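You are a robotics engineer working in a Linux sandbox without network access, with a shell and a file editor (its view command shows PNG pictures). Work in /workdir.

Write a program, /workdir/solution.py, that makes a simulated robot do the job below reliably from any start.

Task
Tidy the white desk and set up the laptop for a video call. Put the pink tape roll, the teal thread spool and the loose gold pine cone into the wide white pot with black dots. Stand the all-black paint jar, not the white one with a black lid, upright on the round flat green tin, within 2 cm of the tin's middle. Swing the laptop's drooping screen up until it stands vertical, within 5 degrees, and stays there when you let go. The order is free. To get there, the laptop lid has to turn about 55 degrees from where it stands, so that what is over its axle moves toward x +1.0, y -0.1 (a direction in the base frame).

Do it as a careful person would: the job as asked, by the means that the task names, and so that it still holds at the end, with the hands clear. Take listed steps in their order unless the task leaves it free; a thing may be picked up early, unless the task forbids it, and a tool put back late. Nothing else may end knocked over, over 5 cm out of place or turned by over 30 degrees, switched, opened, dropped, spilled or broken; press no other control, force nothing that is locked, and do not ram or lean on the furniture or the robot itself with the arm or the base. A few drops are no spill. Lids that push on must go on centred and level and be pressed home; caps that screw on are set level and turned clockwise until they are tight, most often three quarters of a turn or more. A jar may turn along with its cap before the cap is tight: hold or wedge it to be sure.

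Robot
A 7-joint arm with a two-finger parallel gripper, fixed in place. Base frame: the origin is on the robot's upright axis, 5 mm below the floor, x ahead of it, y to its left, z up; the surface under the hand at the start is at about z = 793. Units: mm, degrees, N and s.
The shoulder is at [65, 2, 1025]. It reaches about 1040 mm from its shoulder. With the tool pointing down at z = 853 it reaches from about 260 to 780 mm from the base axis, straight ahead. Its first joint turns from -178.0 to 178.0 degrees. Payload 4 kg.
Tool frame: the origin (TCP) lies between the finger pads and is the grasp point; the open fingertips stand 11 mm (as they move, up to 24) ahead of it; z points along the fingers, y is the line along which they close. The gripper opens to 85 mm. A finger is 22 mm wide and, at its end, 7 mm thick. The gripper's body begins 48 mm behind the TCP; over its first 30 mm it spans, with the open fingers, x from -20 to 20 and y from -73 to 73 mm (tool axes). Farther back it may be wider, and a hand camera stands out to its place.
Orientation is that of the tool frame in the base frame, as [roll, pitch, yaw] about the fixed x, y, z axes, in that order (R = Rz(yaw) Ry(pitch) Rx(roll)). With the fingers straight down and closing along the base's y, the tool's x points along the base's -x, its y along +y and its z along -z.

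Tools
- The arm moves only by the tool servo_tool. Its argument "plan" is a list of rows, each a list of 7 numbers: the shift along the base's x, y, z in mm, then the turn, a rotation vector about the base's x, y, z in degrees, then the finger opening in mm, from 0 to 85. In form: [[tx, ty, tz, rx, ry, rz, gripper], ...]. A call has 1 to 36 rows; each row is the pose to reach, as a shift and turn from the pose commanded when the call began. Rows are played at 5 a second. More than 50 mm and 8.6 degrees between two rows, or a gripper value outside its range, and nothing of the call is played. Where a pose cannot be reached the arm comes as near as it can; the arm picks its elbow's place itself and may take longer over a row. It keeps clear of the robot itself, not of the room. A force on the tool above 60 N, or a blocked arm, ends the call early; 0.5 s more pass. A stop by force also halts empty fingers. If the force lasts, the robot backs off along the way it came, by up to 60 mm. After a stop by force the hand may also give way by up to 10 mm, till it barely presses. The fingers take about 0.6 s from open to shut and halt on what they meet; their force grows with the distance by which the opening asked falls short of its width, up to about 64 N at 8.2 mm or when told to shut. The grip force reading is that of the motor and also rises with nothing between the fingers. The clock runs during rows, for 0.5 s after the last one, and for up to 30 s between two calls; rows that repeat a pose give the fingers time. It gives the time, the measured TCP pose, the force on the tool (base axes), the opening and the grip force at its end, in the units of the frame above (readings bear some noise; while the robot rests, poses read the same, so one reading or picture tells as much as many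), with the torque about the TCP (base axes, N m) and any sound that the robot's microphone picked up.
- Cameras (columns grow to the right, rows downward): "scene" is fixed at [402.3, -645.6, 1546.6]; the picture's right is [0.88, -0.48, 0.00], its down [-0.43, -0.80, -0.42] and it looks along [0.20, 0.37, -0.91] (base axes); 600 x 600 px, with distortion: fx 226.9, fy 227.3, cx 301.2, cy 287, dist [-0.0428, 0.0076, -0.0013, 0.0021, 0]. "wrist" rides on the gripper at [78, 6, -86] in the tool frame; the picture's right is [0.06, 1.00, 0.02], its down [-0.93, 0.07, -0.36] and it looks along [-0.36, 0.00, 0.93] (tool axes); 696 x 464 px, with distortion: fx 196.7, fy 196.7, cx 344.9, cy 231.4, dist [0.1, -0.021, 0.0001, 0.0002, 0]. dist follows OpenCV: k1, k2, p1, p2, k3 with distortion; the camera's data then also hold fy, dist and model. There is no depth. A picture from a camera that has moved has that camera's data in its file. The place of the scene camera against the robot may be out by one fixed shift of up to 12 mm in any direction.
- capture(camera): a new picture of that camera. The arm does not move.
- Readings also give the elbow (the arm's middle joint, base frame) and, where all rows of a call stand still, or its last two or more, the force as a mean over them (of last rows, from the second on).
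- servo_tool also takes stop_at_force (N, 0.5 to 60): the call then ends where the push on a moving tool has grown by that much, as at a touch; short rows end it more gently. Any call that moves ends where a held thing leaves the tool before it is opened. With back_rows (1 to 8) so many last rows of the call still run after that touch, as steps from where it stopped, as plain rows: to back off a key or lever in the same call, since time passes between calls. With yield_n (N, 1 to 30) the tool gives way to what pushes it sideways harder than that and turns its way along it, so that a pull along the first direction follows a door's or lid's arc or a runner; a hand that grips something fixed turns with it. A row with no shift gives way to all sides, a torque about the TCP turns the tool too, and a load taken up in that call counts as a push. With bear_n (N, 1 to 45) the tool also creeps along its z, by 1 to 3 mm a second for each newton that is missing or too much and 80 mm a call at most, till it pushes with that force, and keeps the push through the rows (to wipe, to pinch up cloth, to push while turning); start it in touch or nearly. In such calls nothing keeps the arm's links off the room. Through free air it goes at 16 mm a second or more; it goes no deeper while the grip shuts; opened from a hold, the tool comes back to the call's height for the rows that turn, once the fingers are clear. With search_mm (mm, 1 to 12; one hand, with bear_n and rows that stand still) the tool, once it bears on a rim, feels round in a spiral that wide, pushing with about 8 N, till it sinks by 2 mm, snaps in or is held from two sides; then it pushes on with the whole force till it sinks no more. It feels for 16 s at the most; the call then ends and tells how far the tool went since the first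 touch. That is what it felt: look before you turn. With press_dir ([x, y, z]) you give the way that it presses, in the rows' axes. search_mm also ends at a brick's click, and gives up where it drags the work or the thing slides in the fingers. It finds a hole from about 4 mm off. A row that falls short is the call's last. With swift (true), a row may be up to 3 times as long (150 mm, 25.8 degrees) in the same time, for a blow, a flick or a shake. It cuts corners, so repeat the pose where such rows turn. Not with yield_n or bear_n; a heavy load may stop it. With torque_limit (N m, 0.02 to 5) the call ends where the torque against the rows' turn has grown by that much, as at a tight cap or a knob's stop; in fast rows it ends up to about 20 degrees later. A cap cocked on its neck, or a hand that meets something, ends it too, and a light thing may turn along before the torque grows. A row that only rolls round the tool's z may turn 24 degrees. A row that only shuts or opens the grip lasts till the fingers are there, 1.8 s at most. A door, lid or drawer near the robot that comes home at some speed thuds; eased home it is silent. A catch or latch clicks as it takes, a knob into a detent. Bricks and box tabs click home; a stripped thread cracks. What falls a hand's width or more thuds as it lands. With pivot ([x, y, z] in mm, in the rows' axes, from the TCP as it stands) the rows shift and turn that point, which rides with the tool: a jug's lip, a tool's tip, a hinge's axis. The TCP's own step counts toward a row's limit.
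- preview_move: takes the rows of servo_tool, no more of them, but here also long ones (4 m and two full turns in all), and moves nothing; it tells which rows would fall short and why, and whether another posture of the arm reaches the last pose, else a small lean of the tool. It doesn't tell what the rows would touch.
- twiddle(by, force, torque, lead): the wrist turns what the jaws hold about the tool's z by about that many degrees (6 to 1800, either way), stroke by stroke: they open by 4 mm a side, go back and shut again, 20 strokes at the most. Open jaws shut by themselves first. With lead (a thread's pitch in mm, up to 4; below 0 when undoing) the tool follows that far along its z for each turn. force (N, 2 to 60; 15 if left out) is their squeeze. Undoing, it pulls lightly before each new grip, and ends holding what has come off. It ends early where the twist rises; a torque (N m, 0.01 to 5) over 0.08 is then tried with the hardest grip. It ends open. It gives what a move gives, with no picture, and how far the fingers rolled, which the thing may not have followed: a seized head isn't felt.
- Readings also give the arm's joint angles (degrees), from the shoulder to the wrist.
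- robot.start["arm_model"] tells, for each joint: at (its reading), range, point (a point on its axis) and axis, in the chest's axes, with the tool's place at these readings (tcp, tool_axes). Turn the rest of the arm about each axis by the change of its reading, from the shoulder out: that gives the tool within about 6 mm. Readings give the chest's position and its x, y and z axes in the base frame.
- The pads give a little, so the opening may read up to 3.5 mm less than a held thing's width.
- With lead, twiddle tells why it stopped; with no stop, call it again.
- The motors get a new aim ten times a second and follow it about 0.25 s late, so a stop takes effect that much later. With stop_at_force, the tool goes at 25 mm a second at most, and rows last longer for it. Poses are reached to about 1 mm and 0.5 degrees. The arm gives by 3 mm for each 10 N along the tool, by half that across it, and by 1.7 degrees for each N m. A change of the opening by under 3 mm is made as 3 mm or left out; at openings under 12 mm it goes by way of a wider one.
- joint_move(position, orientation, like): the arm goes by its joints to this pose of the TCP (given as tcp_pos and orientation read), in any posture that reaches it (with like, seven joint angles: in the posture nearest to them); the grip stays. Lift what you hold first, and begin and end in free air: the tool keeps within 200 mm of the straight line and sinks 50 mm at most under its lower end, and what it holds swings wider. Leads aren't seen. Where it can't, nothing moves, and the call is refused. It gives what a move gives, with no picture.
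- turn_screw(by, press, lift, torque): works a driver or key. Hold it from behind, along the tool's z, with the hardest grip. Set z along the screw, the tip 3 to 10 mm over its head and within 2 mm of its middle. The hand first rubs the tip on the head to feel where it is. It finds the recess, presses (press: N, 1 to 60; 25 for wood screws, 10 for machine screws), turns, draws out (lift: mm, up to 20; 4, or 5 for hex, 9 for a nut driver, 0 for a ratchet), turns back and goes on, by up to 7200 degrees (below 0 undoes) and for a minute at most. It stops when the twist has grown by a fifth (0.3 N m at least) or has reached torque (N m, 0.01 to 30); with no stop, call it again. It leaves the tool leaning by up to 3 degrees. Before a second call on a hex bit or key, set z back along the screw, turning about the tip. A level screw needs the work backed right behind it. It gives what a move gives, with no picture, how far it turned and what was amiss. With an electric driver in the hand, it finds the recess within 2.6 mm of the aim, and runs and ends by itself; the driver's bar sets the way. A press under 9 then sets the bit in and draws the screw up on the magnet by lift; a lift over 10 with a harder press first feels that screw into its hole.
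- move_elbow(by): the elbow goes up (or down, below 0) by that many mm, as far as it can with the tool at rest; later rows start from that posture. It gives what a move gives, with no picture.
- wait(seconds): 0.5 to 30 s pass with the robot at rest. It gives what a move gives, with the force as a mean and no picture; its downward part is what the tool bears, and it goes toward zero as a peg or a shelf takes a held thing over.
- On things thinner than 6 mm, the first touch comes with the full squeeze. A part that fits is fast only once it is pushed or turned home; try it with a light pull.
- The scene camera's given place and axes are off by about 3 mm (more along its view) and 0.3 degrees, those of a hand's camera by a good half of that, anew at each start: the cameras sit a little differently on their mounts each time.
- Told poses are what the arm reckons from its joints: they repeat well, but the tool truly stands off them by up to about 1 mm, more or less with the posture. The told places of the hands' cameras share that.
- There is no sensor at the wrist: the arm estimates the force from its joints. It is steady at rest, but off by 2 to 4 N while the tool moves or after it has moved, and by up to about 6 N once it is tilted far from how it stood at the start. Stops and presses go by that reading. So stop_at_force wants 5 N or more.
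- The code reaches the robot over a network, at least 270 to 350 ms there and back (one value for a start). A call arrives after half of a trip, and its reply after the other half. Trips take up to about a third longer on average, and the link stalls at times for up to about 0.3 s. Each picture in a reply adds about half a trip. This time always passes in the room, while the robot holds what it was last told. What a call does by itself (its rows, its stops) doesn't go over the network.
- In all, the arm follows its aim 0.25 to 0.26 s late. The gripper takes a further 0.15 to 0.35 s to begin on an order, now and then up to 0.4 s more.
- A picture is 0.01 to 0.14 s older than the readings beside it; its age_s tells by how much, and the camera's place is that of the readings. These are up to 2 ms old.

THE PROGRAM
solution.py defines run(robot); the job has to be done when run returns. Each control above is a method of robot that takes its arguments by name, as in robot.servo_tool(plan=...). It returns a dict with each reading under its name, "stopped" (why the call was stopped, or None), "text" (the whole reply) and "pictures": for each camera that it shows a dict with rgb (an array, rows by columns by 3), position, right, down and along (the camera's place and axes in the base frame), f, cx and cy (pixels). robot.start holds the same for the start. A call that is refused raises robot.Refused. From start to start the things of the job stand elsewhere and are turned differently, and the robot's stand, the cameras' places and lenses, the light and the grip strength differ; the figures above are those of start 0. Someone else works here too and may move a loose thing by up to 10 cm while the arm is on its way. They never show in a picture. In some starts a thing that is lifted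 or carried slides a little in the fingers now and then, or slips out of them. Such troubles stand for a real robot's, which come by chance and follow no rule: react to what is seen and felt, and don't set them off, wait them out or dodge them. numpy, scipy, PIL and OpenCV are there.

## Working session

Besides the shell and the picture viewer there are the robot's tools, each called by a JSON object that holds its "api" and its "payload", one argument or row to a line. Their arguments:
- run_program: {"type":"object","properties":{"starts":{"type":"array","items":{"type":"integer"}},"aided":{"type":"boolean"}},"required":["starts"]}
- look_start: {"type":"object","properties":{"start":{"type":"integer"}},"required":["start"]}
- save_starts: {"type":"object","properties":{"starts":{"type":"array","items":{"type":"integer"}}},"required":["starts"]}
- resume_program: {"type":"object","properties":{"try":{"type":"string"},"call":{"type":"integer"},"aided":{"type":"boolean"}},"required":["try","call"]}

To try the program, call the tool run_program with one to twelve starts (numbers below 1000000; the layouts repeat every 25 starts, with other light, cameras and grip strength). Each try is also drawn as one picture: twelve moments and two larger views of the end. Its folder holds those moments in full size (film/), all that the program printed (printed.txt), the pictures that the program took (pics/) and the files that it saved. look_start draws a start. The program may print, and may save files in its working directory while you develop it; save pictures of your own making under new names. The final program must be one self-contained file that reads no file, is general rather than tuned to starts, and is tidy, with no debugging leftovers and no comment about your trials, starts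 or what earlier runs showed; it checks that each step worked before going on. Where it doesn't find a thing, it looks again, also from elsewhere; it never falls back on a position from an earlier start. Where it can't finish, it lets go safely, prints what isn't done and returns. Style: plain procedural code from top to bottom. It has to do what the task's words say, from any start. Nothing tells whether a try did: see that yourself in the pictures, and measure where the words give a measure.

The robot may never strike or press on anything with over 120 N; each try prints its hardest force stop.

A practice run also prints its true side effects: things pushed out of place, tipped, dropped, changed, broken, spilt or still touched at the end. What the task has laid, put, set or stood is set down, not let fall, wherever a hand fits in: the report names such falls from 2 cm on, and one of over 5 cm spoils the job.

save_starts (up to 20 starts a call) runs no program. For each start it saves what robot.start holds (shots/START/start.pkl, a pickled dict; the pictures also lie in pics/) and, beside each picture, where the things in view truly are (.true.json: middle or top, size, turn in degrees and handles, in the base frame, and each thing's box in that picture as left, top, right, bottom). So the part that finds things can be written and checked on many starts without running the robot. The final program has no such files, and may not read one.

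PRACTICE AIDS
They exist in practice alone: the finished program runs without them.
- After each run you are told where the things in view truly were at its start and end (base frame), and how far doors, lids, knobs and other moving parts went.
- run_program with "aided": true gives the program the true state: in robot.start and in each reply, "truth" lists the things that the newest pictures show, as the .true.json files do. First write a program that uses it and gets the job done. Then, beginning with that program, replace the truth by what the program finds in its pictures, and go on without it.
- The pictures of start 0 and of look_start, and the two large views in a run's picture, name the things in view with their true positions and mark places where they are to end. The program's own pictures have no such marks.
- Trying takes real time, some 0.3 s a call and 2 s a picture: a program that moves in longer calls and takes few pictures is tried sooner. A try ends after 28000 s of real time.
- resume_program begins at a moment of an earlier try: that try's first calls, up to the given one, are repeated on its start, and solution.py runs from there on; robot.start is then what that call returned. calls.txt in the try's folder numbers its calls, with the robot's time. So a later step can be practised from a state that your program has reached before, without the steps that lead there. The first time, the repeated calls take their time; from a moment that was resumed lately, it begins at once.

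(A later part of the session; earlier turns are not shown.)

View /workdir/v/a.png

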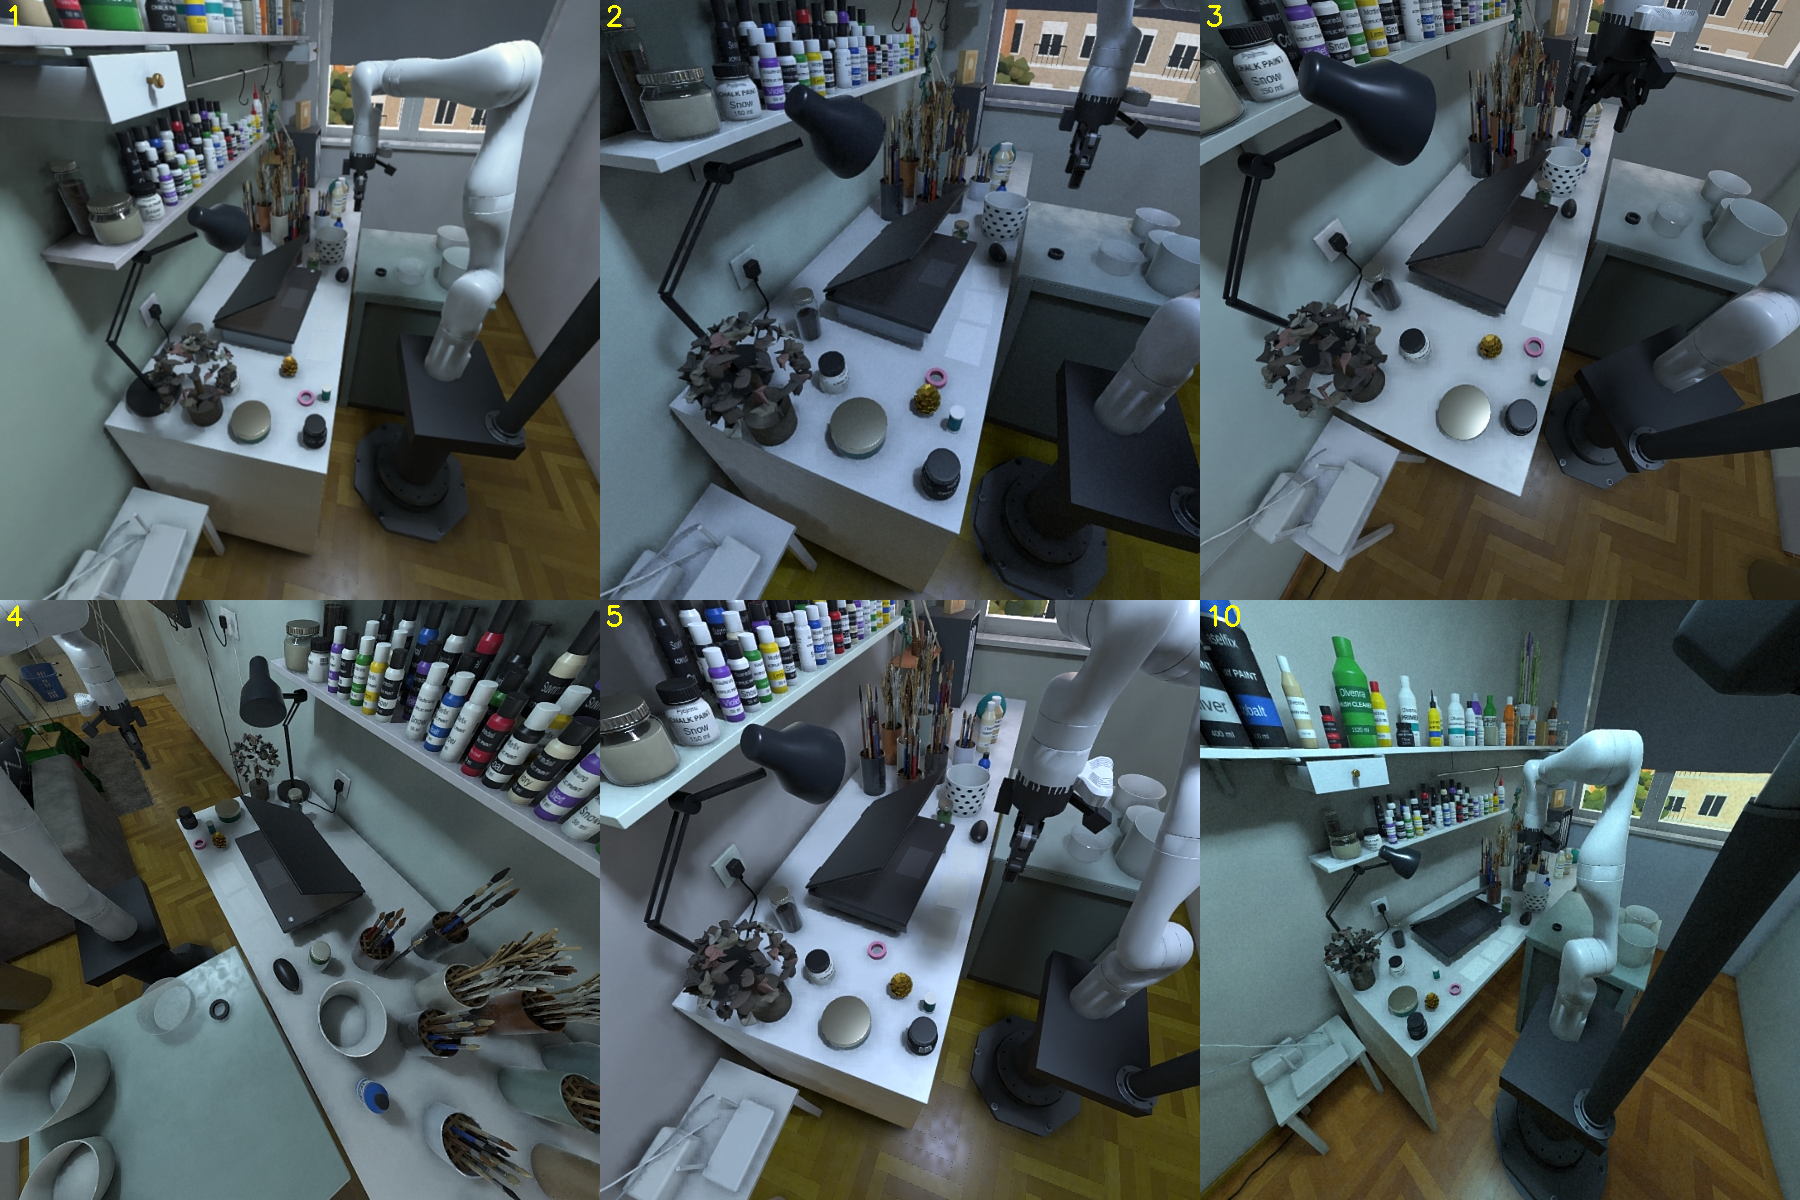

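View /workdir/v/b.png

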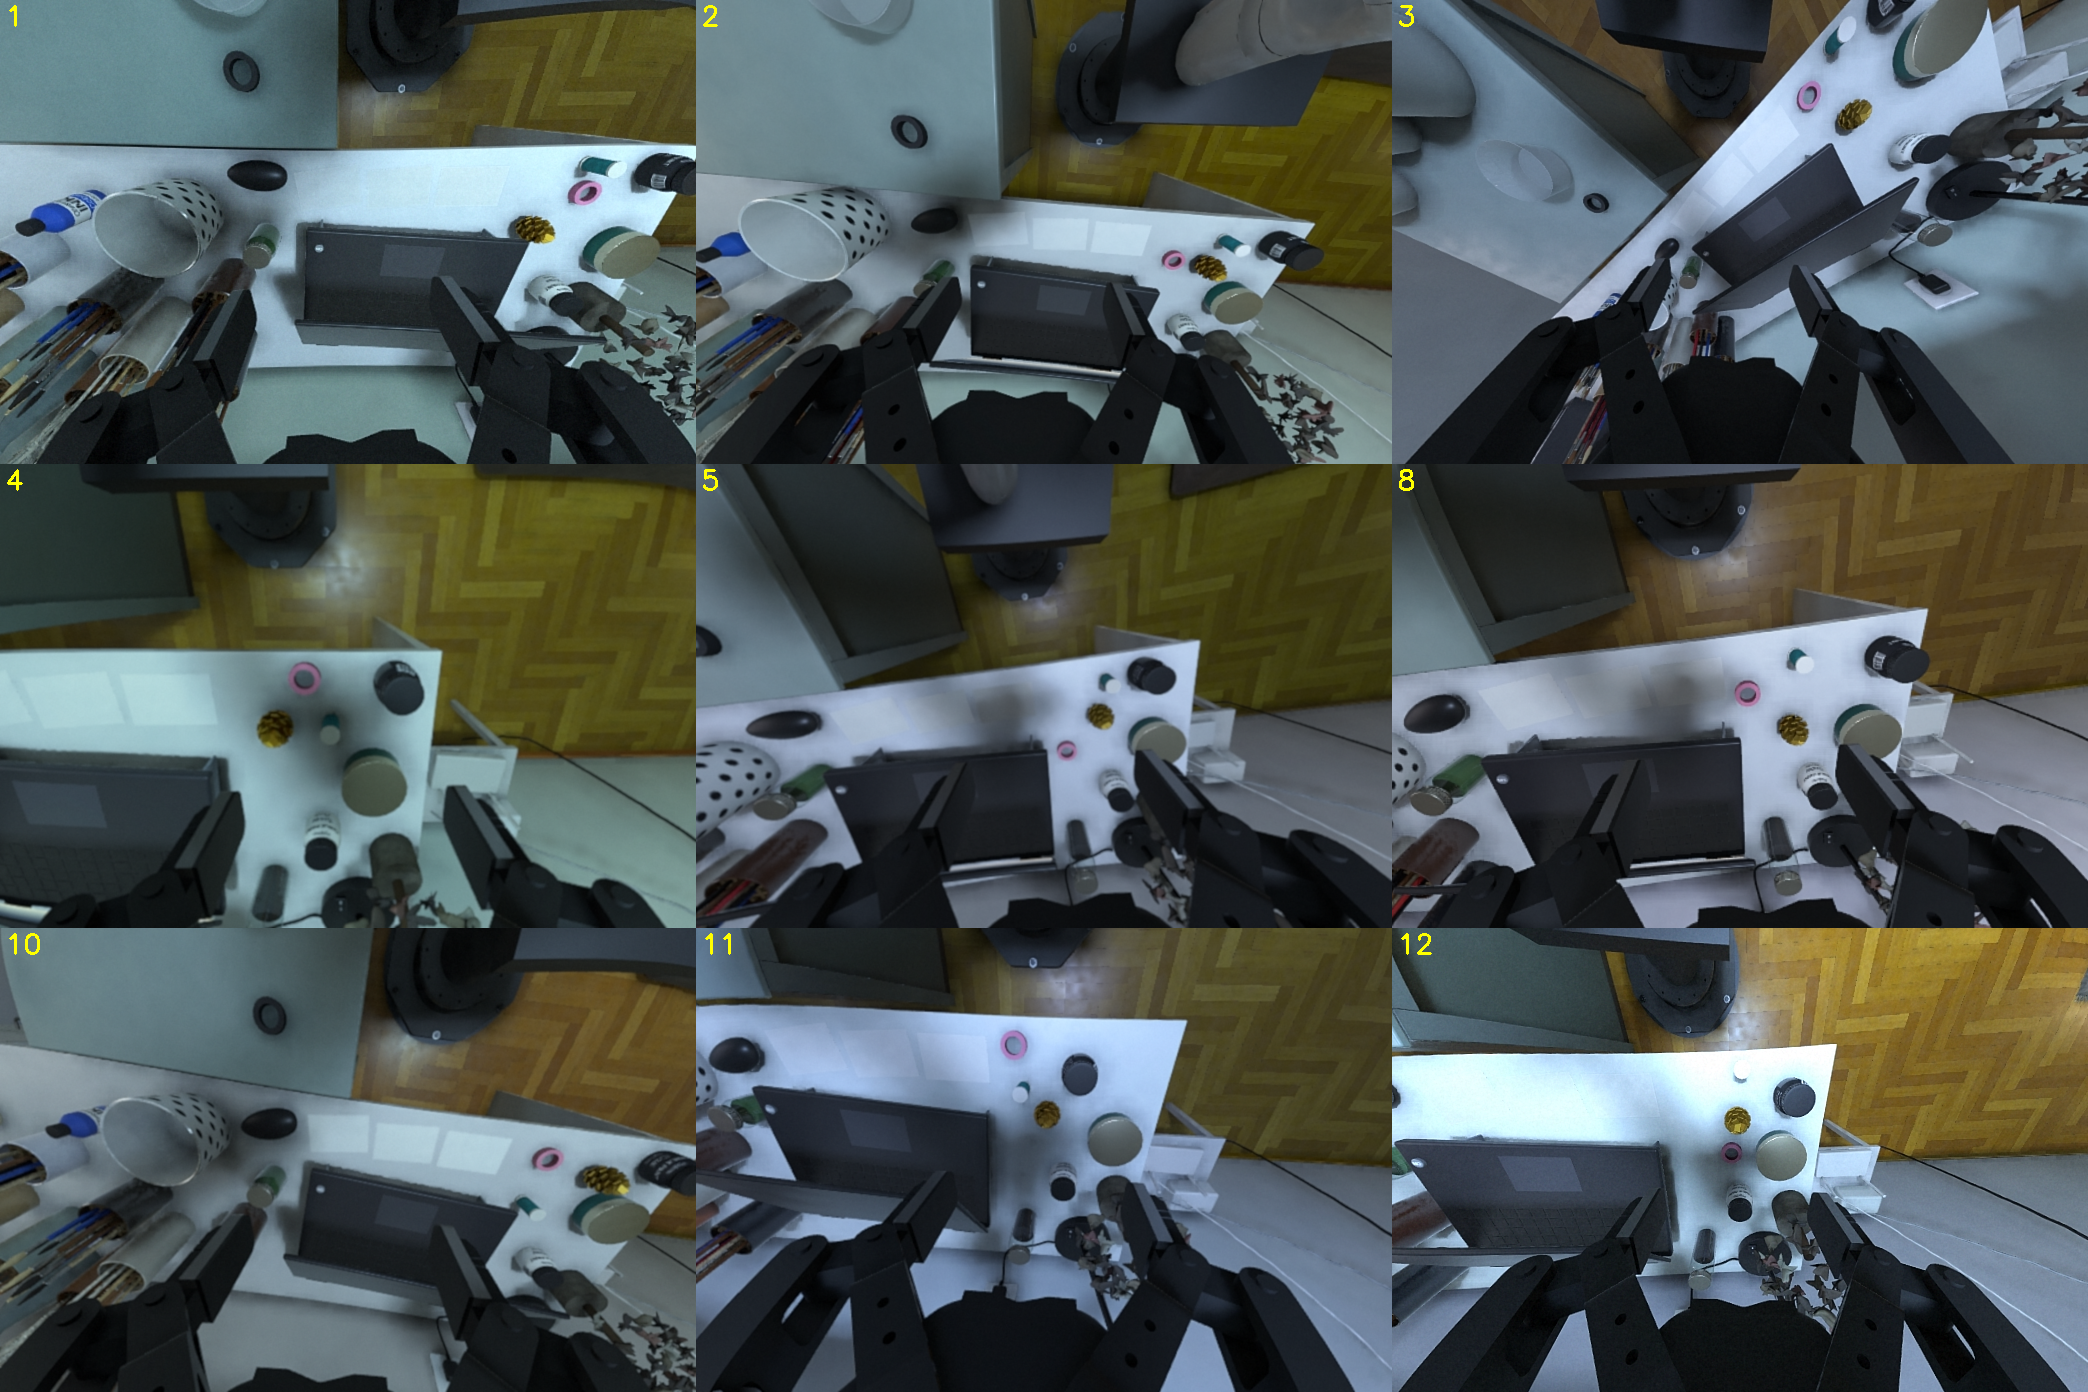

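```bash
cd /workdir; cat > summ2.py <<'E'
import json,pickle,sys,numpy as np,collections
np.set_printoptions(suppress=True,precision=1,linewidth=200)
A=collections.defaultdict(list)
for s in range(40):
    st=pickle.load(open(f'shots/{s}/start.pkl','rb'))
    L=[]
    for c in('scene','wrist'):
        for t in json.load(open(f'shots/{s}/pics/000_{c}.true.json'))['things']:
            if not any(t['name']==u['name'] and t['centre']==u['centre'] for u in L): L.append(t)
    lid=[t for t in L if t['name']=='laptop lid'][0]; tin=[t for t in L if t['name']=='wax tin'][0]
    z=tin['foot_top_z'][0]; pot=[t for t in L if t['name']=='polka dot pot'][0]
    sc=(sum(pot['size'])+sum(tin['size']))/(157+154+132+108*2+48)
    ay=np.array(lid['axis']);ay/=np.linalg.norm(ay); ax=np.cross(ay,[0,0,1]); R=np.array([ax,ay,[0,0,1]])
    o=np.array(lid['pivot']);o[2]=z
    w=st['pictures']['wrist']
    from scipy.spatial.transform import Rotation as Ro
    Rt=Ro.from_euler('xyz',st['orientation'],degrees=True).as_matrix()
    print(s,'sc %.3f z/sc %.1f'%(sc,(z-5)/sc),'yaw %.1f'%np.degrees(np.arctan2(ax[1],ax[0])),'base',R@(-o),'cam',Rt.T@(w['position']-st['tcp_pos']),Rt.T@w['along']*100,w['f'],w['model'],st['pictures']['scene']['model'],w['dist'][0])
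    for t in L:
        A[t['name']].append(np.r_[R@(np.array(t['centre'])-o)/sc,np.array(t.get('size',[0,0,0]))/sc,(t.get('yaw',0)-np.degrees(np.arctan2(ax[1],ax[0]))+180)%360-180])
    A['pivot'].append(np.r_[R@(np.array(lid['pivot'])-o)/sc,0,0,0,0])
for n,v in A.items():
    v=np.array(v);print(n,len(v),v.min(0),v.max(0))
E
python3 summ2.py
```

```text
0 sc 1.000 z/sc 788.0 yaw -5.1 base [-769.9  165.7 -793. ] cam [ 77.7   5.6 -84.8] [-36.    0.5  93.3] 196.7 radial radial 0.1
1 sc 0.907 z/sc 793.0 yaw -8.0 base [-742.7  110.1 -724. ] cam [ 82.3   0.6 -83.4] [-44.1  -1.8  89.7] 245.6 radial radial 0.1
2 sc 0.979 z/sc 781.6 yaw -6.3 base [-763.6  153.6 -770. ] cam [ 81.5   4.5 -86.1] [-46.    1.6  88.8] 210.3 radial radial 0.0686
3 sc 0.987 z/sc 790.1 yaw 43.0 base [-765.9  169.5 -785. ] cam [ 80.   -5.7 -85.9] [-44.    4.1  89.7] 172.5 radial radial 0.0815
4 sc 1.010 z/sc 789.2 yaw -4.6 base [-834.9  128.8 -802. ] cam [ 82.1  -2.1 -84.4] [-36.    2.   93.3] 289.2 radial radial 0.0489
5 sc 1.017 z/sc 787.6 yaw 0.0 base [-852.  153. -806.] cam [ 77.8  -1.6 -85.3] [-35.5   0.   93.5] 219.0 radial radial 0.1
6 sc 0.993 z/sc 781.5 yaw -10.4 base [-782.8  137.9 -781. ] cam [ 80.9  -1.6 -86.2] [-49.9   6.7  86.4] 207.1 radial radial 0.0696
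7 sc 0.979 z/sc 777.5 yaw -7.5 base [-775.5  122.1 -766. ] cam [ 80.4   3.3 -85.8] [-45.4  -1.1  89.1] 181.3 radial radial 0.0799
8 sc 1.007 z/sc 777.5 yaw -0.6 base [-836.1  104.6 -788. ] cam [ 79.8  -6.4 -85.7] [-42.9   1.7  90.3] 265.7 radial radial 0.1
9 sc 1.010 z/sc 790.2 yaw 2.3 base [-811.9  143.6 -803. ] cam [ 82.   -4.5 -82.8] [-35.7  -2.7  93.4] 196.0 radial radial 0.1
10 sc 0.888 z/sc 774.5 yaw -10.4 base [-761.4  115.4 -693. ] cam [ 78.9   5.5 -80.7] [-45.3  -4.3  89. ] 242.0 radial radial 0.1
11 sc 0.918 z/sc 786.5 yaw -4.0 base [-778.9  158.  -727. ] cam [ 75.5   4.5 -85.1] [-50.5  -4.5  86.2] 243.9 radial radial 0.0683
12 sc 0.990 z/sc 781.7 yaw 0.6 base [-759.9  118.6 -779. ] cam [ 74.3  -4.8 -84. ] [-44.1   1.9  89.7] 202.0 radial radial 0.1
13 sc 1.017 z/sc 784.7 yaw -4.0 base [-761.9  186.3 -803. ] cam [ 82.7  -1.9 -86.5] [-46.    2.2  88.8] 216.2 radial radial 0.0694
14 sc 1.024 z/sc 773.4 yaw 2.3 base [-805.2  135.3 -797. ] cam [ 74.6   3.6 -81.3] [-38.3  -0.7  92.4] 185.6 radial radial 0.0806
15 sc 0.926 z/sc 785.8 yaw 2.3 base [-818.5   78.8 -733. ] cam [ 79.    0.3 -81.8] [-44.4  -5.   89.5] 256.8 radial radial 0.0934
16 sc 1.006 z/sc 791.5 yaw -0.6 base [-803.1  110.  -801. ] cam [ 77.8   2.7 -82.7] [-41.1   2.7  91.1] 199.5 radial radial 0.1
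17 sc 1.017 z/sc 785.7 yaw -6.3 base [-800.4  131.4 -804. ] cam [ 76.5   5.  -85.9] [-40.3   7.1  91.3] 186.0 radial radial 0.1
18 sc 1.010 z/sc 779.3 yaw -7.5 base [-778.2  142.9 -792. ] cam [ 76.2   3.2 -82.8] [-42.4  -3.6  90.5] 204.7 radial radial 0.1
19 sc 0.987 z/sc 772.8 yaw -2.9 base [-786.9  138.9 -768. ] cam [ 82.2  -1.5 -83.6] [-38.8   0.3  92.1] 199.1 radial radial 0.0705
20 sc 0.890 z/sc 780.1 yaw 0.6 base [-729.6  141.3 -699. ] cam [ 80.9  -2.3 -84.9] [-49.1   2.1  87.1] 204.8 radial radial 0.0802
21 sc 0.990 z/sc 772.6 yaw -2.3 base [-793.8  179.4 -770. ] cam [ 76.9  -2.  -83. ] [-48.4   2.3  87.5] 173.0 radial radial 0.0742
22 sc 0.982 z/sc 778.3 yaw -0.6 base [-786.7  164.1 -769. ] cam [ 76.8  -2.3 -83.7] [-48.1   3.6  87.6] 196.4 radial radial 0.1
23 sc 0.905 z/sc 789.9 yaw -4.6 base [-764.   132.5 -720. ] cam [ 77.2  -1.  -79.8] [-44.2   5.9  89.5] 262.0 radial radial 0.0715
24 sc 0.914 z/sc 791.3 yaw -4.0 base [-821.5  150.  -728. ] cam [ 78.7  -4.5 -81.6] [-39.1  -6.9  91.8] 186.3 radial radial 0.0686
25 sc 1.000 z/sc 788.0 yaw -5.1 base [-769.9  165.7 -793. ] cam [ 77.1  -6.1 -81.2] [-44.4  -4.3  89.5] 197.4 radial radial 0.0871
26 sc 0.907 z/sc 793.0 yaw -8.0 base [-742.7  110.1 -724. ] cam [ 81.8   3.1 -81.2] [-47.    0.9  88.2] 245.3 radial radial 0.1
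27 sc 0.979 z/sc 781.6 yaw -6.3 base [-763.6  153.6 -770. ] cam [ 72.9  -1.9 -80.5] [-35.    0.8  93.7] 232.4 radial radial 0.0887
28 sc 0.987 z/sc 790.1 yaw 43.0 base [-765.9  169.5 -785. ] cam [ 79.4  -3.5 -86.1] [-48.2  -5.8  87.4] 201.3 radial radial 0.0982
29 sc 1.010 z/sc 789.2 yaw -4.6 base [-834.9  128.8 -802. ] cam [ 77.7  -3.9 -84.9] [-38.4  -4.2  92.2] 205.0 radial radial 0.0853
30 sc 1.017 z/sc 787.6 yaw 0.0 base [-852.  153. -806.] cam [ 78.7  -6.3 -81.4] [-42.5  -5.2  90.3] 228.2 radial radial 0.098
31 sc 0.993 z/sc 781.5 yaw -11.0 base [-784.1  130.1 -781. ] cam [ 80.7   2.3 -80.6] [-45.1  -6.8  89. ] 233.3 radial radial 0.0782
32 sc 0.979 z/sc 777.5 yaw -7.5 base [-775.5  122.1 -766. ] cam [ 72.8   3.2 -81. ] [-41.6   5.8  90.7] 203.5 radial radial 0.0766
33 sc 1.007 z/sc 777.5 yaw -0.6 base [-836.1  104.6 -788. ] cam [ 78.5   2.6 -80. ] [-42.4   4.5  90.5] 211.1 radial radial 0.0665
34 sc 1.010 z/sc 790.2 yaw 2.3 base [-811.9  143.6 -803. ] cam [ 76.2  -2.7 -81. ] [-46.4  -5.6  88.4] 203.2 radial radial 0.0579
35 sc 0.888 z/sc 774.5 yaw -10.4 base [-761.4  115.4 -693. ] cam [ 83.6   1.9 -85.6] [-40.3  -0.7  91.5] 177.2 radial radial 0.0936
36 sc 0.918 z/sc 786.5 yaw -4.0 base [-778.9  157.  -727. ] cam [ 80.9   1.1 -81.8] [-45.7  -2.   88.9] 240.4 radial radial 0.1
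37 sc 0.990 z/sc 781.7 yaw 0.6 base [-759.9  118.6 -779. ] cam [ 79.1  -5.2 -81.3] [-45.5  -3.5  89. ] 234.4 radial radial 0.0916
38 sc 1.017 z/sc 784.7 yaw -4.0 base [-761.9  186.3 -803. ] cam [ 83.6  -3.4 -85.5] [-39.   -4.4  92. ] 175.8 radial radial 0.0528
39 sc 1.024 z/sc 773.4 yaw 2.3 base [-805.2  135.3 -797. ] cam [ 84.7   2.3 -86.6] [-47.8  -0.3  87.8] 230.9 radial radial 0.0673
paper tape roll 46 [-525.5 -312.5    7.    47.8   47.8   15.3 -176.4] [-220.3  381.6   60.4   48.7   48.7   16.2  156.1]
polka dot pot 40 [-320.6 -512.9   64.9  156.9  152.9  131.1 -160.6] [-202.1 -450.4   66.7  158.   154.1  132.   174.7]
thread spool 40 [-438.5  254.3   28.5   29.    29.    58.3 -135.4] [-257.3  390.7   30.3   29.8   29.8   59.3  179.6]
pine cone 40 [-400.2  262.3   32.8   51.9   51.9   66.6 -162.7] [-261.9  370.4   34.5   53.    53.    67.7  175.6]
chalk paint pot 49 [-424.1  256.6   38.3   64.6   64.6   78.2 -165.4] [ 70.5 473.7 533.8  65.7  65.7  79.2 158.1]
wax tin 40 [-303.2  388.5   23.2  107.8  107.8   47.8 -102. ] [-237.2  492.3   24.8  108.4  108.4   48.7   22. ]
laptop lid 40 [-117.5   -1.1  177.     0.     0.     0.   -43. ] [-115.9    0.9  183.4    0.     0.     0.    11. ]
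note slip 50 [-364.2 -172.5    0.     0.     0.     0.   -43. ] [-339.6  123.2    1.1    0.     0.     0.    10.4]
pivot 40 [ 0.   0.  95.4  0.   0.   0.   0. ] [  0.    0.  101.3   0.    0.    0.    0. ]
laptop power key 10 [-253.7 -185.2   92.4    0.     0.     0.   -43. ] [-250.7 -182.4   98.2    0.     0.     0.    10.4]
bead jar 7 [-229.7 -314.9   49.7   59.4   59.4   85.   -96. ] [ 73.9 363.4 536.  102.4 102.4 104.4 -36.3]
computer mouse 6 [-362.6 -323.4   16.5   94.4   47.    33.8  -87. ] [-315.  -309.7   19.4  109.2   54.    38.3  -64.7]
paint brush 6 [-135.6 -395.7  132.4    9.7    9.7  249.3  -88. ] [ -47.4 -358.7  160.8    9.9    9.9  304.4   48.7]
laptop 18 [-143.6   -0.8   82.6  418.8  291.1   18.4  -90.6] [-141.9    1.    87.6  420.8  292.4   19.4  -89.3]
clear tub 4 [-693.5 -336.1   79.5  124.6  121.6   53.7 -134.4] [-642.8 -315.6   81.1  129.5  126.3   57.4  -49.3]
laptop riser 10 [-147.4   -0.8   36.4  350.7  244.3   72.8  -90.5] [-144.     1.1   38.8  374.6  260.3   77.6  -89.3]
acrylic paint bottle 19 [  64.3 -152.6  543.8   33.4   33.4  100.3 -118.6] [ 87.3 174.  548.   38.5  38.5 109.4 -59.6]
pine cone topiary 2 [-95.  504.  134.  204.8 196.1 268.  -86.6] [-93.2 504.5 136.3 208.1 198.  271.7 -86. ]
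```

```bash
cd /workdir; cat > base.py <<'E'
import numpy as np, cv2, pickle, time
from scipy.spatial.transform import Rotation as Ro
np.set_printoptions(suppress=True,precision=1,linewidth=200)
S={}
def note(r):
    if 'tcp_pos' in r:
        S['r']=r; S['p']=np.array(r['tcp_pos'],float); S['R']=Ro.from_euler('xyz',r['orientation'],degrees=True).as_matrix()
    for t in r.get('truth',[]) or []:
        if isinstance(t,dict): S.setdefault('T',[]).append(t)
    return r
def toolR(heading,tilt=0,side=0):
    # heading: direction (deg) in which the tool's x (camera) points; tilt>0 lifts the camera side
    return (Ro.from_euler('z',heading,degrees=True)*Ro.from_euler('x',180,degrees=True)*Ro.from_euler('y',tilt,degrees=True)*Ro.from_euler('x',side,degrees=True)).as_matrix()
def rows_to(p,R,g,step=45,turn=8):
    d=np.array(p,float)-S['p']; rv=Ro.from_matrix(R@S['R'].T).as_rotvec(degrees=True)
    n=int(max(1,np.ceil(np.linalg.norm(d)/step),np.ceil(np.linalg.norm(rv)/turn)))
    return [[*map(float,d*k/n),*map(float,rv*k/n),float(g)] for k in range(1,n+1)]
def move(robot,p,R=None,g=None,step=45,**kw):
    if R is None: R=S['R']
    if g is None: g=S.get('g',85)
    S['g']=g
    return note(robot.servo_tool(plan=rows_to(p,R,g,step),**kw))
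def jmove(robot,p,R,like):
    return note(robot.joint_move(position=[float(x) for x in p],orientation=[float(x) for x in Ro.from_matrix(R).as_euler('xyz',degrees=True)],like=[float(x) for x in like]))
def tr(name,near=None):
    L=[t for t in S['T'] if t['name']==name and (near is None or np.linalg.norm(np.array(t['centre'])-near)<200)]
    return L[-1]
E
cat base.py > solution.py; cat >> solution.py <<'E'
def run(robot):
    r=note(robot.start); print(type(r['truth']), str(r['truth'])[:300]); print([a for a in dir(robot) if not a.startswith('_')])
    t=time.time()
    r=move(robot,[380,-100,1200]); print(r.keys(), r['text'], list(r.get('pictures',{})), time.time()-t)
    r=robot.preview_move(plan=[[0,0,0,0,0,90,85],[0,0,0,0,0,-90,85],[600,0,0,0,0,0,85]]); print(r.keys(), r['text'])
    r=jmove(robot,[380,0,1200],toolR(90),[0,10,0,75,0,95,-90]); print(r['text'])
    r=robot.capture(camera='wrist'); print(r.keys(), r['text'],time.time()-t)
    r=move(robot,[380,0,1200],toolR(0)); print(r['text'])
    r=robot.capture(camera='wrist')
    r=move(robot,[380,0,1200],toolR(-90)); print(r['text'])
    r=robot.capture(camera='wrist')
    c=robot.start['pictures']['scene']
    p=c['position']+[-20,-230,-110]
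    for h,g in((-90,85),(-90,48),(-90,5),(0,48),(90,30)):
        r=move(robot,p,toolR(h),g); r=move(robot,p,toolR(h),g); print(r['tcp_pos'],r['orientation'],r['finger_gap'],r['joint angles'])
        r=robot.capture(camera='scene')
E
```

```text
(no output)
```

{"api": "run_program", "payload": {
  "starts": [2],
  "aided": true
}}

```text
start 2: the program ran to its end; ended at 43 s after 23 calls; force stops 0; side effects: none; picture: runs/003_start2/film.png
truly, at the start (base frame, mm): paper tape roll middle [450.0, 56.0, 778.0], turned -149.0 degrees; polka dot pot middle [378.0, -671.0, 835.0], turned -86.0 degrees; thread spool middle [392.0, 154.0, 799.0], turned 18.0 degrees; pine cone middle [454.0, 129.0, 803.0], turned 57.0 degrees; chalk paint pot middle [396.0, 266.0, 809.0], turned -115.0 degrees; wax tin middle [560.0, 227.0, 794.0], turned -104.0 degrees; laptop lid middle [629.0, -224.0, 948.0], turned to 35.0 degrees (shut 0.0, open 125.0); laptop power key middle [477.0, -389.0, 864.0], slid to -0.0 (shut 0.0, open 3.0); paper tape roll middle [201.0, -483.0, 829.0], turned -92.0 degrees; note slip middle [398.0, -223.0, 771.0], its own corners [[355.0, -160.0, 770.0], [359.0, -289.0, 770.0], [441.0, -286.0, 771.0], [437.0, -158.0, 771.0]], 100% lying open; note slip middle [392.0, -367.0, 771.0], its own corners [[345.0, -307.0, 770.0], [358.0, -435.0, 771.0], [440.0, -427.0, 770.0], [427.0, -299.0, 771.0]], 100% lying open; note slip middle [404.0, -80.0, 771.0], its own corners [[366.0, -14.0, 770.0], [360.0, -142.0, 770.0], [443.0, -146.0, 771.0], [448.0, -17.0, 770.0]], 100% lying open; laptop middle [603.0, -222.0, 854.0], turned -96.0 degrees; computer mouse middle [373.0, -501.0, 787.0], turned -71.0 degrees; clear tub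 middle [31.0, -489.0, 849.0], turned -67.0 degrees
truly, at the end (base frame, mm): paper tape roll middle [450.0, 56.0, 778.0], turned -149.0 degrees; polka dot pot middle [378.0, -671.0, 835.0], turned -86.0 degrees; thread spool middle [392.0, 154.0, 799.0], turned 18.0 degrees; pine cone middle [454.0, 129.0, 803.0], turned 57.0 degrees; chalk paint pot middle [396.0, 266.0, 809.0], turned -115.0 degrees; wax tin middle [560.0, 227.0, 794.0], turned -104.0 degrees; laptop lid middle [629.0, -224.0, 948.0], turned to 35.0 degrees (shut 0.0, open 125.0)
truly, parts that move: laptop lid turns from 0 (shut) to 125 (open) degrees: 35 at the start, 35 to 35 on the way, 35 at the end; laptop power key slides from 0 (shut) to 3 (open) mm: -0 at the start, -0 to -0 on the way, -0 at the end
ow', "joints allow a turn about the tool's z of", 'chest position', 'chest axes', 'truth', 'pictures']) t: 1.8
tcp_pos: [380.1, -99.7, 1199.9]
orientation: [-179.9, 0.0, -180.0]
ft_force: [-0.7, -0.7, -0.9]
torque: [0.18, -0.07, 0.06]
finger_gap: 85.2
grip_force: 0.0
joint angles: [-28.4, 4.2, -12.3, 74.0, 1.0, 101.9, -163.6]
elbow: [82.9, -19.1, 1445.0]
joints allow a turn about the tool's z of: [10.0, -340.0]
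chest position: [-0.0, -0.1, 1024.7]
chest axes: [[1.0, 0.0001, 0.0], [-0.0001, 1.0, 0.0], [0.0, 0.0, 1.0]] [] 2.3518147468566895
dict_keys(['stopped', 'text', 'would fall short', 'truth', 'pictures']) would fall short: row 2, 3 (row 2: joint 6, 7 at its end (1 is at the shoulder); short by 1.0 mm and 30.0 degrees; no clear posture reaches the last pose from here)
t: 14.1
tcp_pos: [380.5, -0.1, 1199.8]
orientation: [-179.9, 0.0, 90.0]
ft_force: [-0.2, -1.4, -1.2]
torque: [0.13, 0.05, 0.0]
finger_gap: 85.2
grip_force: 0.0
joint angles: [-59.7, 29.1, -105.5, 75.0, 30.0, 110.8, 53.5]
elbow: [148.9, -179.2, 1395.0]
chest position: [-0.0, -0.1, 1024.7]
chest axes: [[1.0, 0.0, 0.0], [0.0, 1.0, 0.0], [0.0, 0.0, 1.0]]
dict_keys(['stopped', 'text', 'taken', 'truth', 'pictures']) taken 19.758763790130615
t: 17.7
tcp_pos: [379.2, 0.6, 1200.1]
orientation: [180.0, -0.1, 0.0]
ft_force: [0.7, -0.7, 0.5]
torque: [0.26, 0.23, 0.26]
finger_gap: 85.2
grip_force: 0.1
joint angles: [-64.7, 10.0, -78.0, 75.2, 9.9, 102.5, -11.0]
elbow: [79.0, -64.9, 1440.0]
joints allow a turn about the tool's z of: [170.0, -220.0]
chest position: [-0.0, -0.1, 1024.7]
chest axes: [[1.0, 0.0, 0.0], [0.0, 1.0, 0.0], [0.0, 0.0, 1.0]]
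t: 21.4
tcp_pos: [380.4, -0.6, 1199.6]
orientation: [180.0, 0.2, -90.2]
ft_force: [-0.2, -0.8, -0.1]
torque: [0.31, -0.02, 0.06]
finger_gap: 85.2
grip_force: 0.1
joint angles: [-54.0, 5.7, -60.2, 75.2, 4.9, 101.9, -95.1]
elbow: [75.0, -35.0, 1444.0]
joints allow a turn about the tool's z of: [80.0, -310.0]
chest position: [-0.0, -0.1, 1024.7]
chest axes: [[1.0, 0.0, 0.0], [0.0, 1.0, 0.0], [0.0, 0.0, 1.0]]
[382.3, 256.8, 1261.8] [-179.8, 0.0, -89.7] 85.2 [38.1, 18.5, -0.6, 43.5, 0.3, 117.8, -128.2]
[382.9, 261.1, 1262.2] [-179.6, 0.6, -90.2] 48.0 [36.0, 18.7, -4.9, 43.2, 1.5, 117.4, -130.1]
[382.6, 261.1, 1262.0] [-179.6, 0.6, -90.2] 4.3 [38.4, 18.5, -0.5, 43.4, 0.0, 117.4, -129.1]
[382.3, 261.3, 1262.2] [-179.6, -0.3, 0.2] 48.7 [38.4, 18.8, -0.7, 43.0, 0.1, 117.7, -38.9]
[382.8, 261.0, 1262.7] [179.3, -0.6, 89.7] 29.5 [40.1, 18.4, 2.6, 43.5, -1.0, 117.3, 51.6]
```

```bash
cd /workdir; ls -R runs/003_start2 | head -80; head -c 1500 runs/003_start2/printed.txt; cat runs/003_start2/calls.txt | cut -c1-200
```

```text
runs/003_start2:
calls.txt
film
film.png
pics
printed.txt
solution.py

runs/003_start2/film:
00_0s.png
01_14s.png
02_21s.png
03_21s.png
04_27s.png
05_27s.png
06_30s.png
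07_33s.png
08_38s.png
09_38s.png
10_43s.png
11_43s.png

runs/003_start2/pics:
000_scene.json
000_scene.png
000_wrist.json
000_wrist.png
005_wrist.json
005_wrist.png
007_wrist.json
007_wrist.png
010_wrist.json
010_wrist.png
014_scene.json
014_scene.png
017_scene.json
017_scene.png
020_scene.json
020_scene.png
023_scene.json
023_scene.png
026_scene.json
026_scene.png
<class 'list'> [{'name': 'paper tape roll', 'centre': [450.0, 56.0, 778.0], 'size': [47.0, 47.0, 15.0], 'yaw': -149.0, 'tilt': 0, 'foot_top_z': [770.0, 786.0]}, {'name': 'polka dot pot', 'centre': [378.0, -671.0, 835.0], 'size': [154.0, 150.0, 129.0], 'yaw': -86.0, 'tilt': 0, 'foot_top_z': [770.0, 899.0]}, {'name'
['Refused', 'start']
dict_keys(['stopped', 'text', 't', 'tcp_pos', 'orientation', 'ft_force', 'torque', 'finger_gap', 'grip_force', 'joint angles', 'elbow', "joints allow a turn about the tool's z of", 'chest position', 'chest axes', 'truth', 'pictures']) t: 1.8
tcp_pos: [380.1, -99.7, 1199.9]
orientation: [-179.9, 0.0, -180.0]
ft_force: [-0.7, -0.7, -0.9]
torque: [0.18, -0.07, 0.06]
finger_gap: 85.2
grip_force: 0.0
joint angles: [-28.4, 4.2, -12.3, 74.0, 1.0, 101.9, -163.6]
elbow: [82.9, -19.1, 1445.0]
joints allow a turn about the tool's z of: [10.0, -340.0]
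chest position: [-0.0, -0.1, 1024.7]
chest axes: [[1.0, 0.0001, 0.0], [-0.0001, 1.0, 0.0], [0.0, 0.0, 1.0]] [] 2.3518147468566895
dict_keys(['stopped', 'text', 'would fall short', 'truth', 'pictures']) would fall short: row 2, 3 (row 2: joint 6, 7 at its end (1 is at the shoulder); short by 1.0 mm and 30.0 degrees; no clear posture reaches the last pose from here)
t: 14.1
tcp_pos: [380.5, -0.1, 1199.8]
orientation: [-179.9, 0.0, 90.0]
ft_force: [-0.2, -1.4, -1.2]
torque: [0.13, 0.05, 0.0]
finger_gap: 85.2
grip_force: 0.0
joint angles: [-59.7, 29.1, -105.5, 75.0, 30.0, 110.8, 53.5]
elbow: [148.9, -179.2, 1395.01 1.8 s servo_tool
2 2.1 s preview_move
3 14.1 s joint_move
4 14.4 s capture
5 17.7 s servo_tool
6 18.0 s capture
7 21.4 s servo_tool
8 21.7 s capture
9 25.6 s servo_tool
10 26.6 s servo_tool
11 27.0 s capture
12 28.8 s servo_tool
13 29.8 s servo_tool
14 30.1 s capture
15 31.9 s servo_tool
16 32.9 s servo_tool
17 33.2 s capture
18 36.7 s servo_tool
19 37.8 s servo_tool
20 38.1 s capture
21 41.6 s servo_tool
22 42.6 s servo_tool
23 43.0 s capture
```

View /workdir/runs/003_start2/film.png

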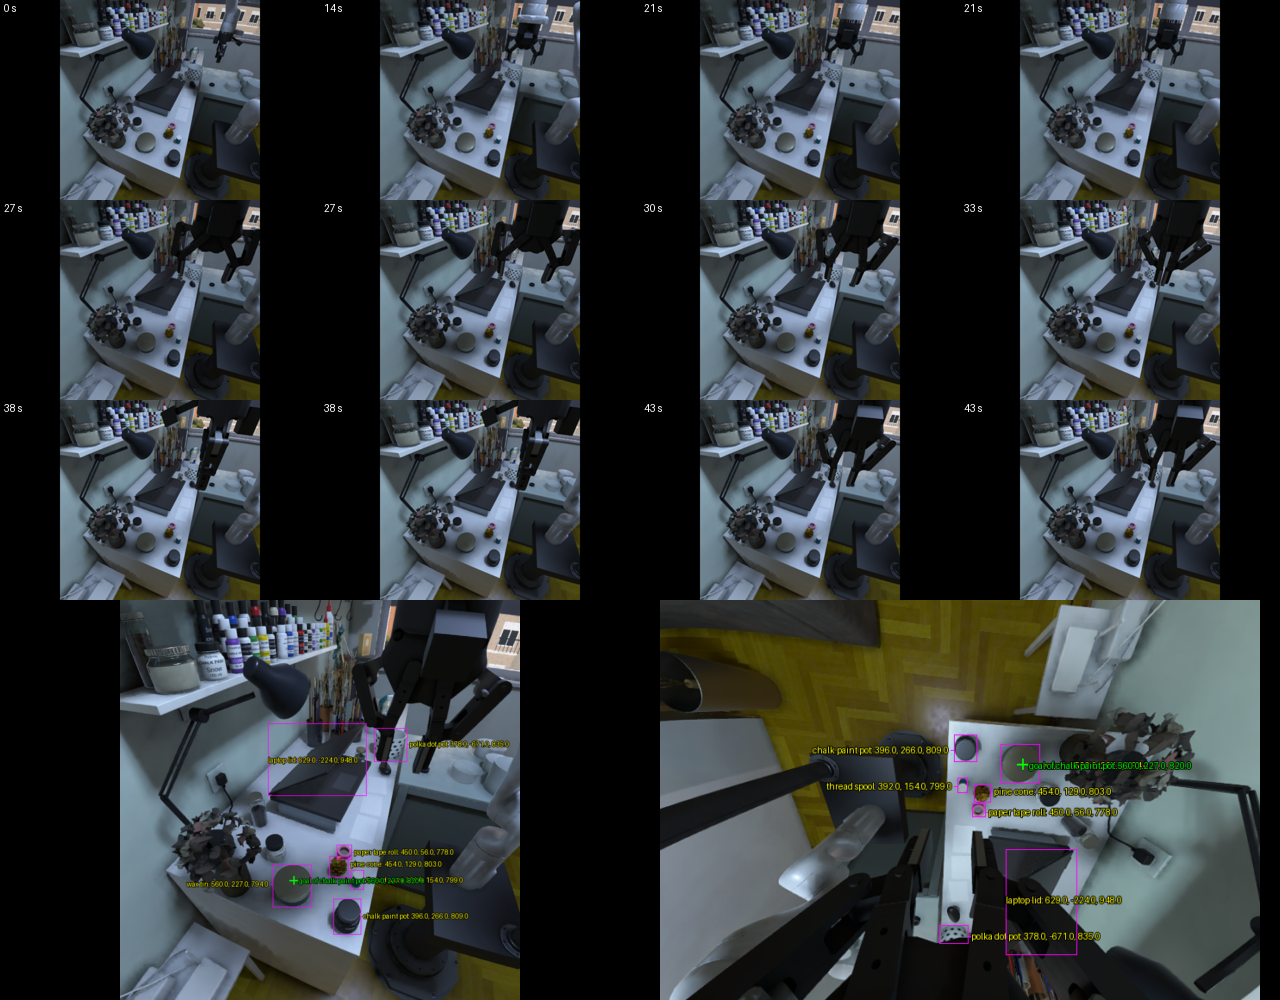

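```bash
cd /workdir; cat base.py > solution.py; cat >> solution.py <<'E'
def run(robot):
    r=note(robot.start); out=[]
    r=jmove(robot,[380,100,1200],toolR(90),[15,10,0,75,0,95,75]); print(r['text'])
    c=robot.start['pictures']['scene']
    p=np.array([400,400,1200.])
    for h,g,ti,si in((0,85,0,-35),(90,85,35,0),(90,50,35,0),(90,8,35,0)):
        R=(Ro.from_euler('x',30,degrees=True)).as_matrix()@toolR(h)
        r=move(robot,p,R,g); r=move(robot,p,R,g); print(r['tcp_pos'],r['orientation'],r['finger_gap'],r['joint angles'])
        q=robot.capture(camera='scene'); w=robot.capture(camera='wrist'); out.append((r,q['pictures']['scene'],w['pictures']['wrist']))
    pickle.dump(out,open('hand.pkl','wb'))
E
```

```text
(no output)
```

{"api": "run_program", "payload": {
  "starts": [26],
  "aided": true
}}

```text
start 26: the program ran to its end; ended at 31 s after 17 calls; force stops 0; side effects: none; picture: runs/004_start26/film.png
truly, at the start (base frame, mm): paper tape roll middle [437.0, 144.0, 731.0], turned 108.0 degrees; polka dot pot middle [413.0, -590.0, 783.0], turned -161.0 degrees; thread spool middle [384.0, 134.0, 750.0], turned 83.0 degrees; pine cone middle [495.0, 59.0, 754.0], turned -92.0 degrees; chalk paint pot middle [405.0, 250.0, 759.0], turned -93.0 degrees; wax tin middle [563.0, 240.0, 745.0], turned -91.0 degrees; laptop lid middle [615.0, -198.0, 887.0], turned to 35.0 degrees (shut 0.0, open 125.0); acrylic paint bottle middle [794.0, -106.0, 1217.0], turned -126.0 degrees; acrylic paint bottle middle [800.0, -65.0, 1217.0], turned -126.0 degrees; acrylic paint bottle middle [795.0, -147.0, 1217.0], turned -87.0 degrees; acrylic paint bottle middle [788.0, -193.0, 1217.0], turned -111.0 degrees
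truly, at the end (base frame, mm): paper tape roll middle [437.0, 144.0, 731.0], turned 108.0 degrees; thread spool middle [384.0, 134.0, 750.0], turned 83.0 degrees; pine cone middle [495.0, 59.0, 754.0], turned -92.0 degrees; chalk paint pot middle [405.0, 250.0, 759.0], turned -93.0 degrees; wax tin middle [563.0, 240.0, 745.0], turned -91.0 degrees; laptop lid middle [615.0, -198.0, 887.0], turned to 35.0 degrees (shut 0.0, open 125.0)
truly, parts that move: laptop lid turns from 0 (shut) to 125 (open) degrees: 35 at the start, 35 to 35 on the way, 35 at the end
t: 12.9
tcp_pos: [379.8, 100.1, 1199.8]
orientation: [179.8, 0.1, 89.8]
ft_force: [-1.7, -0.8, 1.0]
torque: [0.09, -0.1, -0.08]
finger_gap: 85.2
grip_force: 0.1
joint angles: [15.0, 3.7, -2.6, 74.4, 0.4, 101.7, 72.3]
elbow: [87.9, 1.7, 1445.1]
chest position: [0.1, -0.1, 1024.9]
chest axes: [[1.0, 0.0, 0.0], [0.0, 1.0, 0.0], [0.0, 0.0, 1.0]]
[399.6, 399.7, 1200.3] [-150.2, -0.1, 0.0] 85.2 [34.8, 14.8, -1.4, 68.5, -23.8, 79.1, -35.1]
[400.2, 399.3, 1200.1] [179.9, -30.0, 90.1] 85.2 [27.5, 15.2, -11.6, 68.4, -20.5, 78.0, 52.8]
[399.6, 400.0, 1200.0] [179.8, -30.0, 90.1] 49.9 [27.6, 15.2, -11.7, 68.4, -20.4, 77.8, 52.7]
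[400.3, 400.3, 1199.9] [179.8, -30.0, 90.1] 9.3 [27.6, 15.3, -11.7, 68.4, -20.4, 77.9, 52.7]
```

```bash
cd /workdir; cat > cam.py <<'E'
import numpy as np, cv2
def project(c,P):
    P=np.asarray(P,float); q=(P-c['position'])@np.array([c['right'],c['down'],c['along']]).T
    x,y=q[...,0]/q[...,2],q[...,1]/q[...,2]; k1,k2,p1,p2,k3=c['dist']; r=x*x+y*y; g=1+r*(k1+r*(k2+r*k3))
    return np.stack([c['f']*(x*g+2*p1*x*y+p2*(r+2*x*x))+c['cx'],c['fy']*(y*g+p1*(r+2*y*y)+2*p2*x*y)+c['cy']],-1)
def rays(c,uv):
    uv=np.asarray(uv,float); K=np.array([[c['f'],0,c['cx']],[0,c['fy'],c['cy']],[0,0,1]])
    n=cv2.undistortPointsIter(uv.reshape(-1,1,2),K,np.array(c['dist'],float),None,None,(3,30,1e-6)).reshape(-1,2)
    d=np.c_[n,np.ones(len(n))]@np.array([c['right'],c['down'],c['along']]); d/=np.linalg.norm(d,axis=1)[:,None]
    return d.reshape(uv.shape[:-1]+(3,))
E
cat > t1.py <<'E'
from base import *
from cam import *
out=pickle.load(open('runs/004_start26/hand.pkl','rb'))
ims=[]
for i,(r,c,w) in enumerate(out):
    R=Ro.from_euler('xyz',r['orientation'],degrees=True).as_matrix(); p=np.array(r['tcp_pos'])
    print(R.T@(w['position']-p),R.T@(c['position']-p))
    k=2.2
    u,z=np.meshgrid(np.arange(-100,130 if i==0 else 100,1/k),np.arange(-260,40,1/k))
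    P=np.stack([u,0*u,z],-1) if i==0 else np.stack([0*u+(80 if i==1 else 0),u,z],-1)
    uv=project(c,P@R.T+p).astype(np.float32)
    im=cv2.remap(c['rgb'][:,:,::-1],uv[...,0],uv[...,1],cv2.INTER_CUBIC)
    im=(255*(im/255.)**0.5).astype(np.uint8)
    for g in range(-100,130,20):
        cv2.line(im,(int((g+100)*k),0),(int((g+100)*k),900),(0,160,0) if g else (0,0,255),1); cv2.putText(im,str(g),(int((g+100)*k),12),0,0.35,(0,255,255))
    for g in range(-260,40,20):
        cv2.line(im,(0,int((g+260)*k)),(900,int((g+260)*k)),(0,160,0) if g else (0,0,255),1); cv2.putText(im,str(g),(0,int((g+260)*k)),0,0.35,(0,255,255))
    ims.append(im)
cv2.imwrite('v/a.png',np.hstack(ims))
E
python3 t1.py
```

```text
[ 81.8   2.9 -81.4] [   1.4 -349.7 -124.7]
[ 81.9   2.7 -81.1] [ 350.6    0.9 -123.4]
[ 81.9   3.5 -80.6] [ 350.     1.8 -123.9]
[ 81.9   3.  -81.2] [ 349.8    1.1 -124.1]
```

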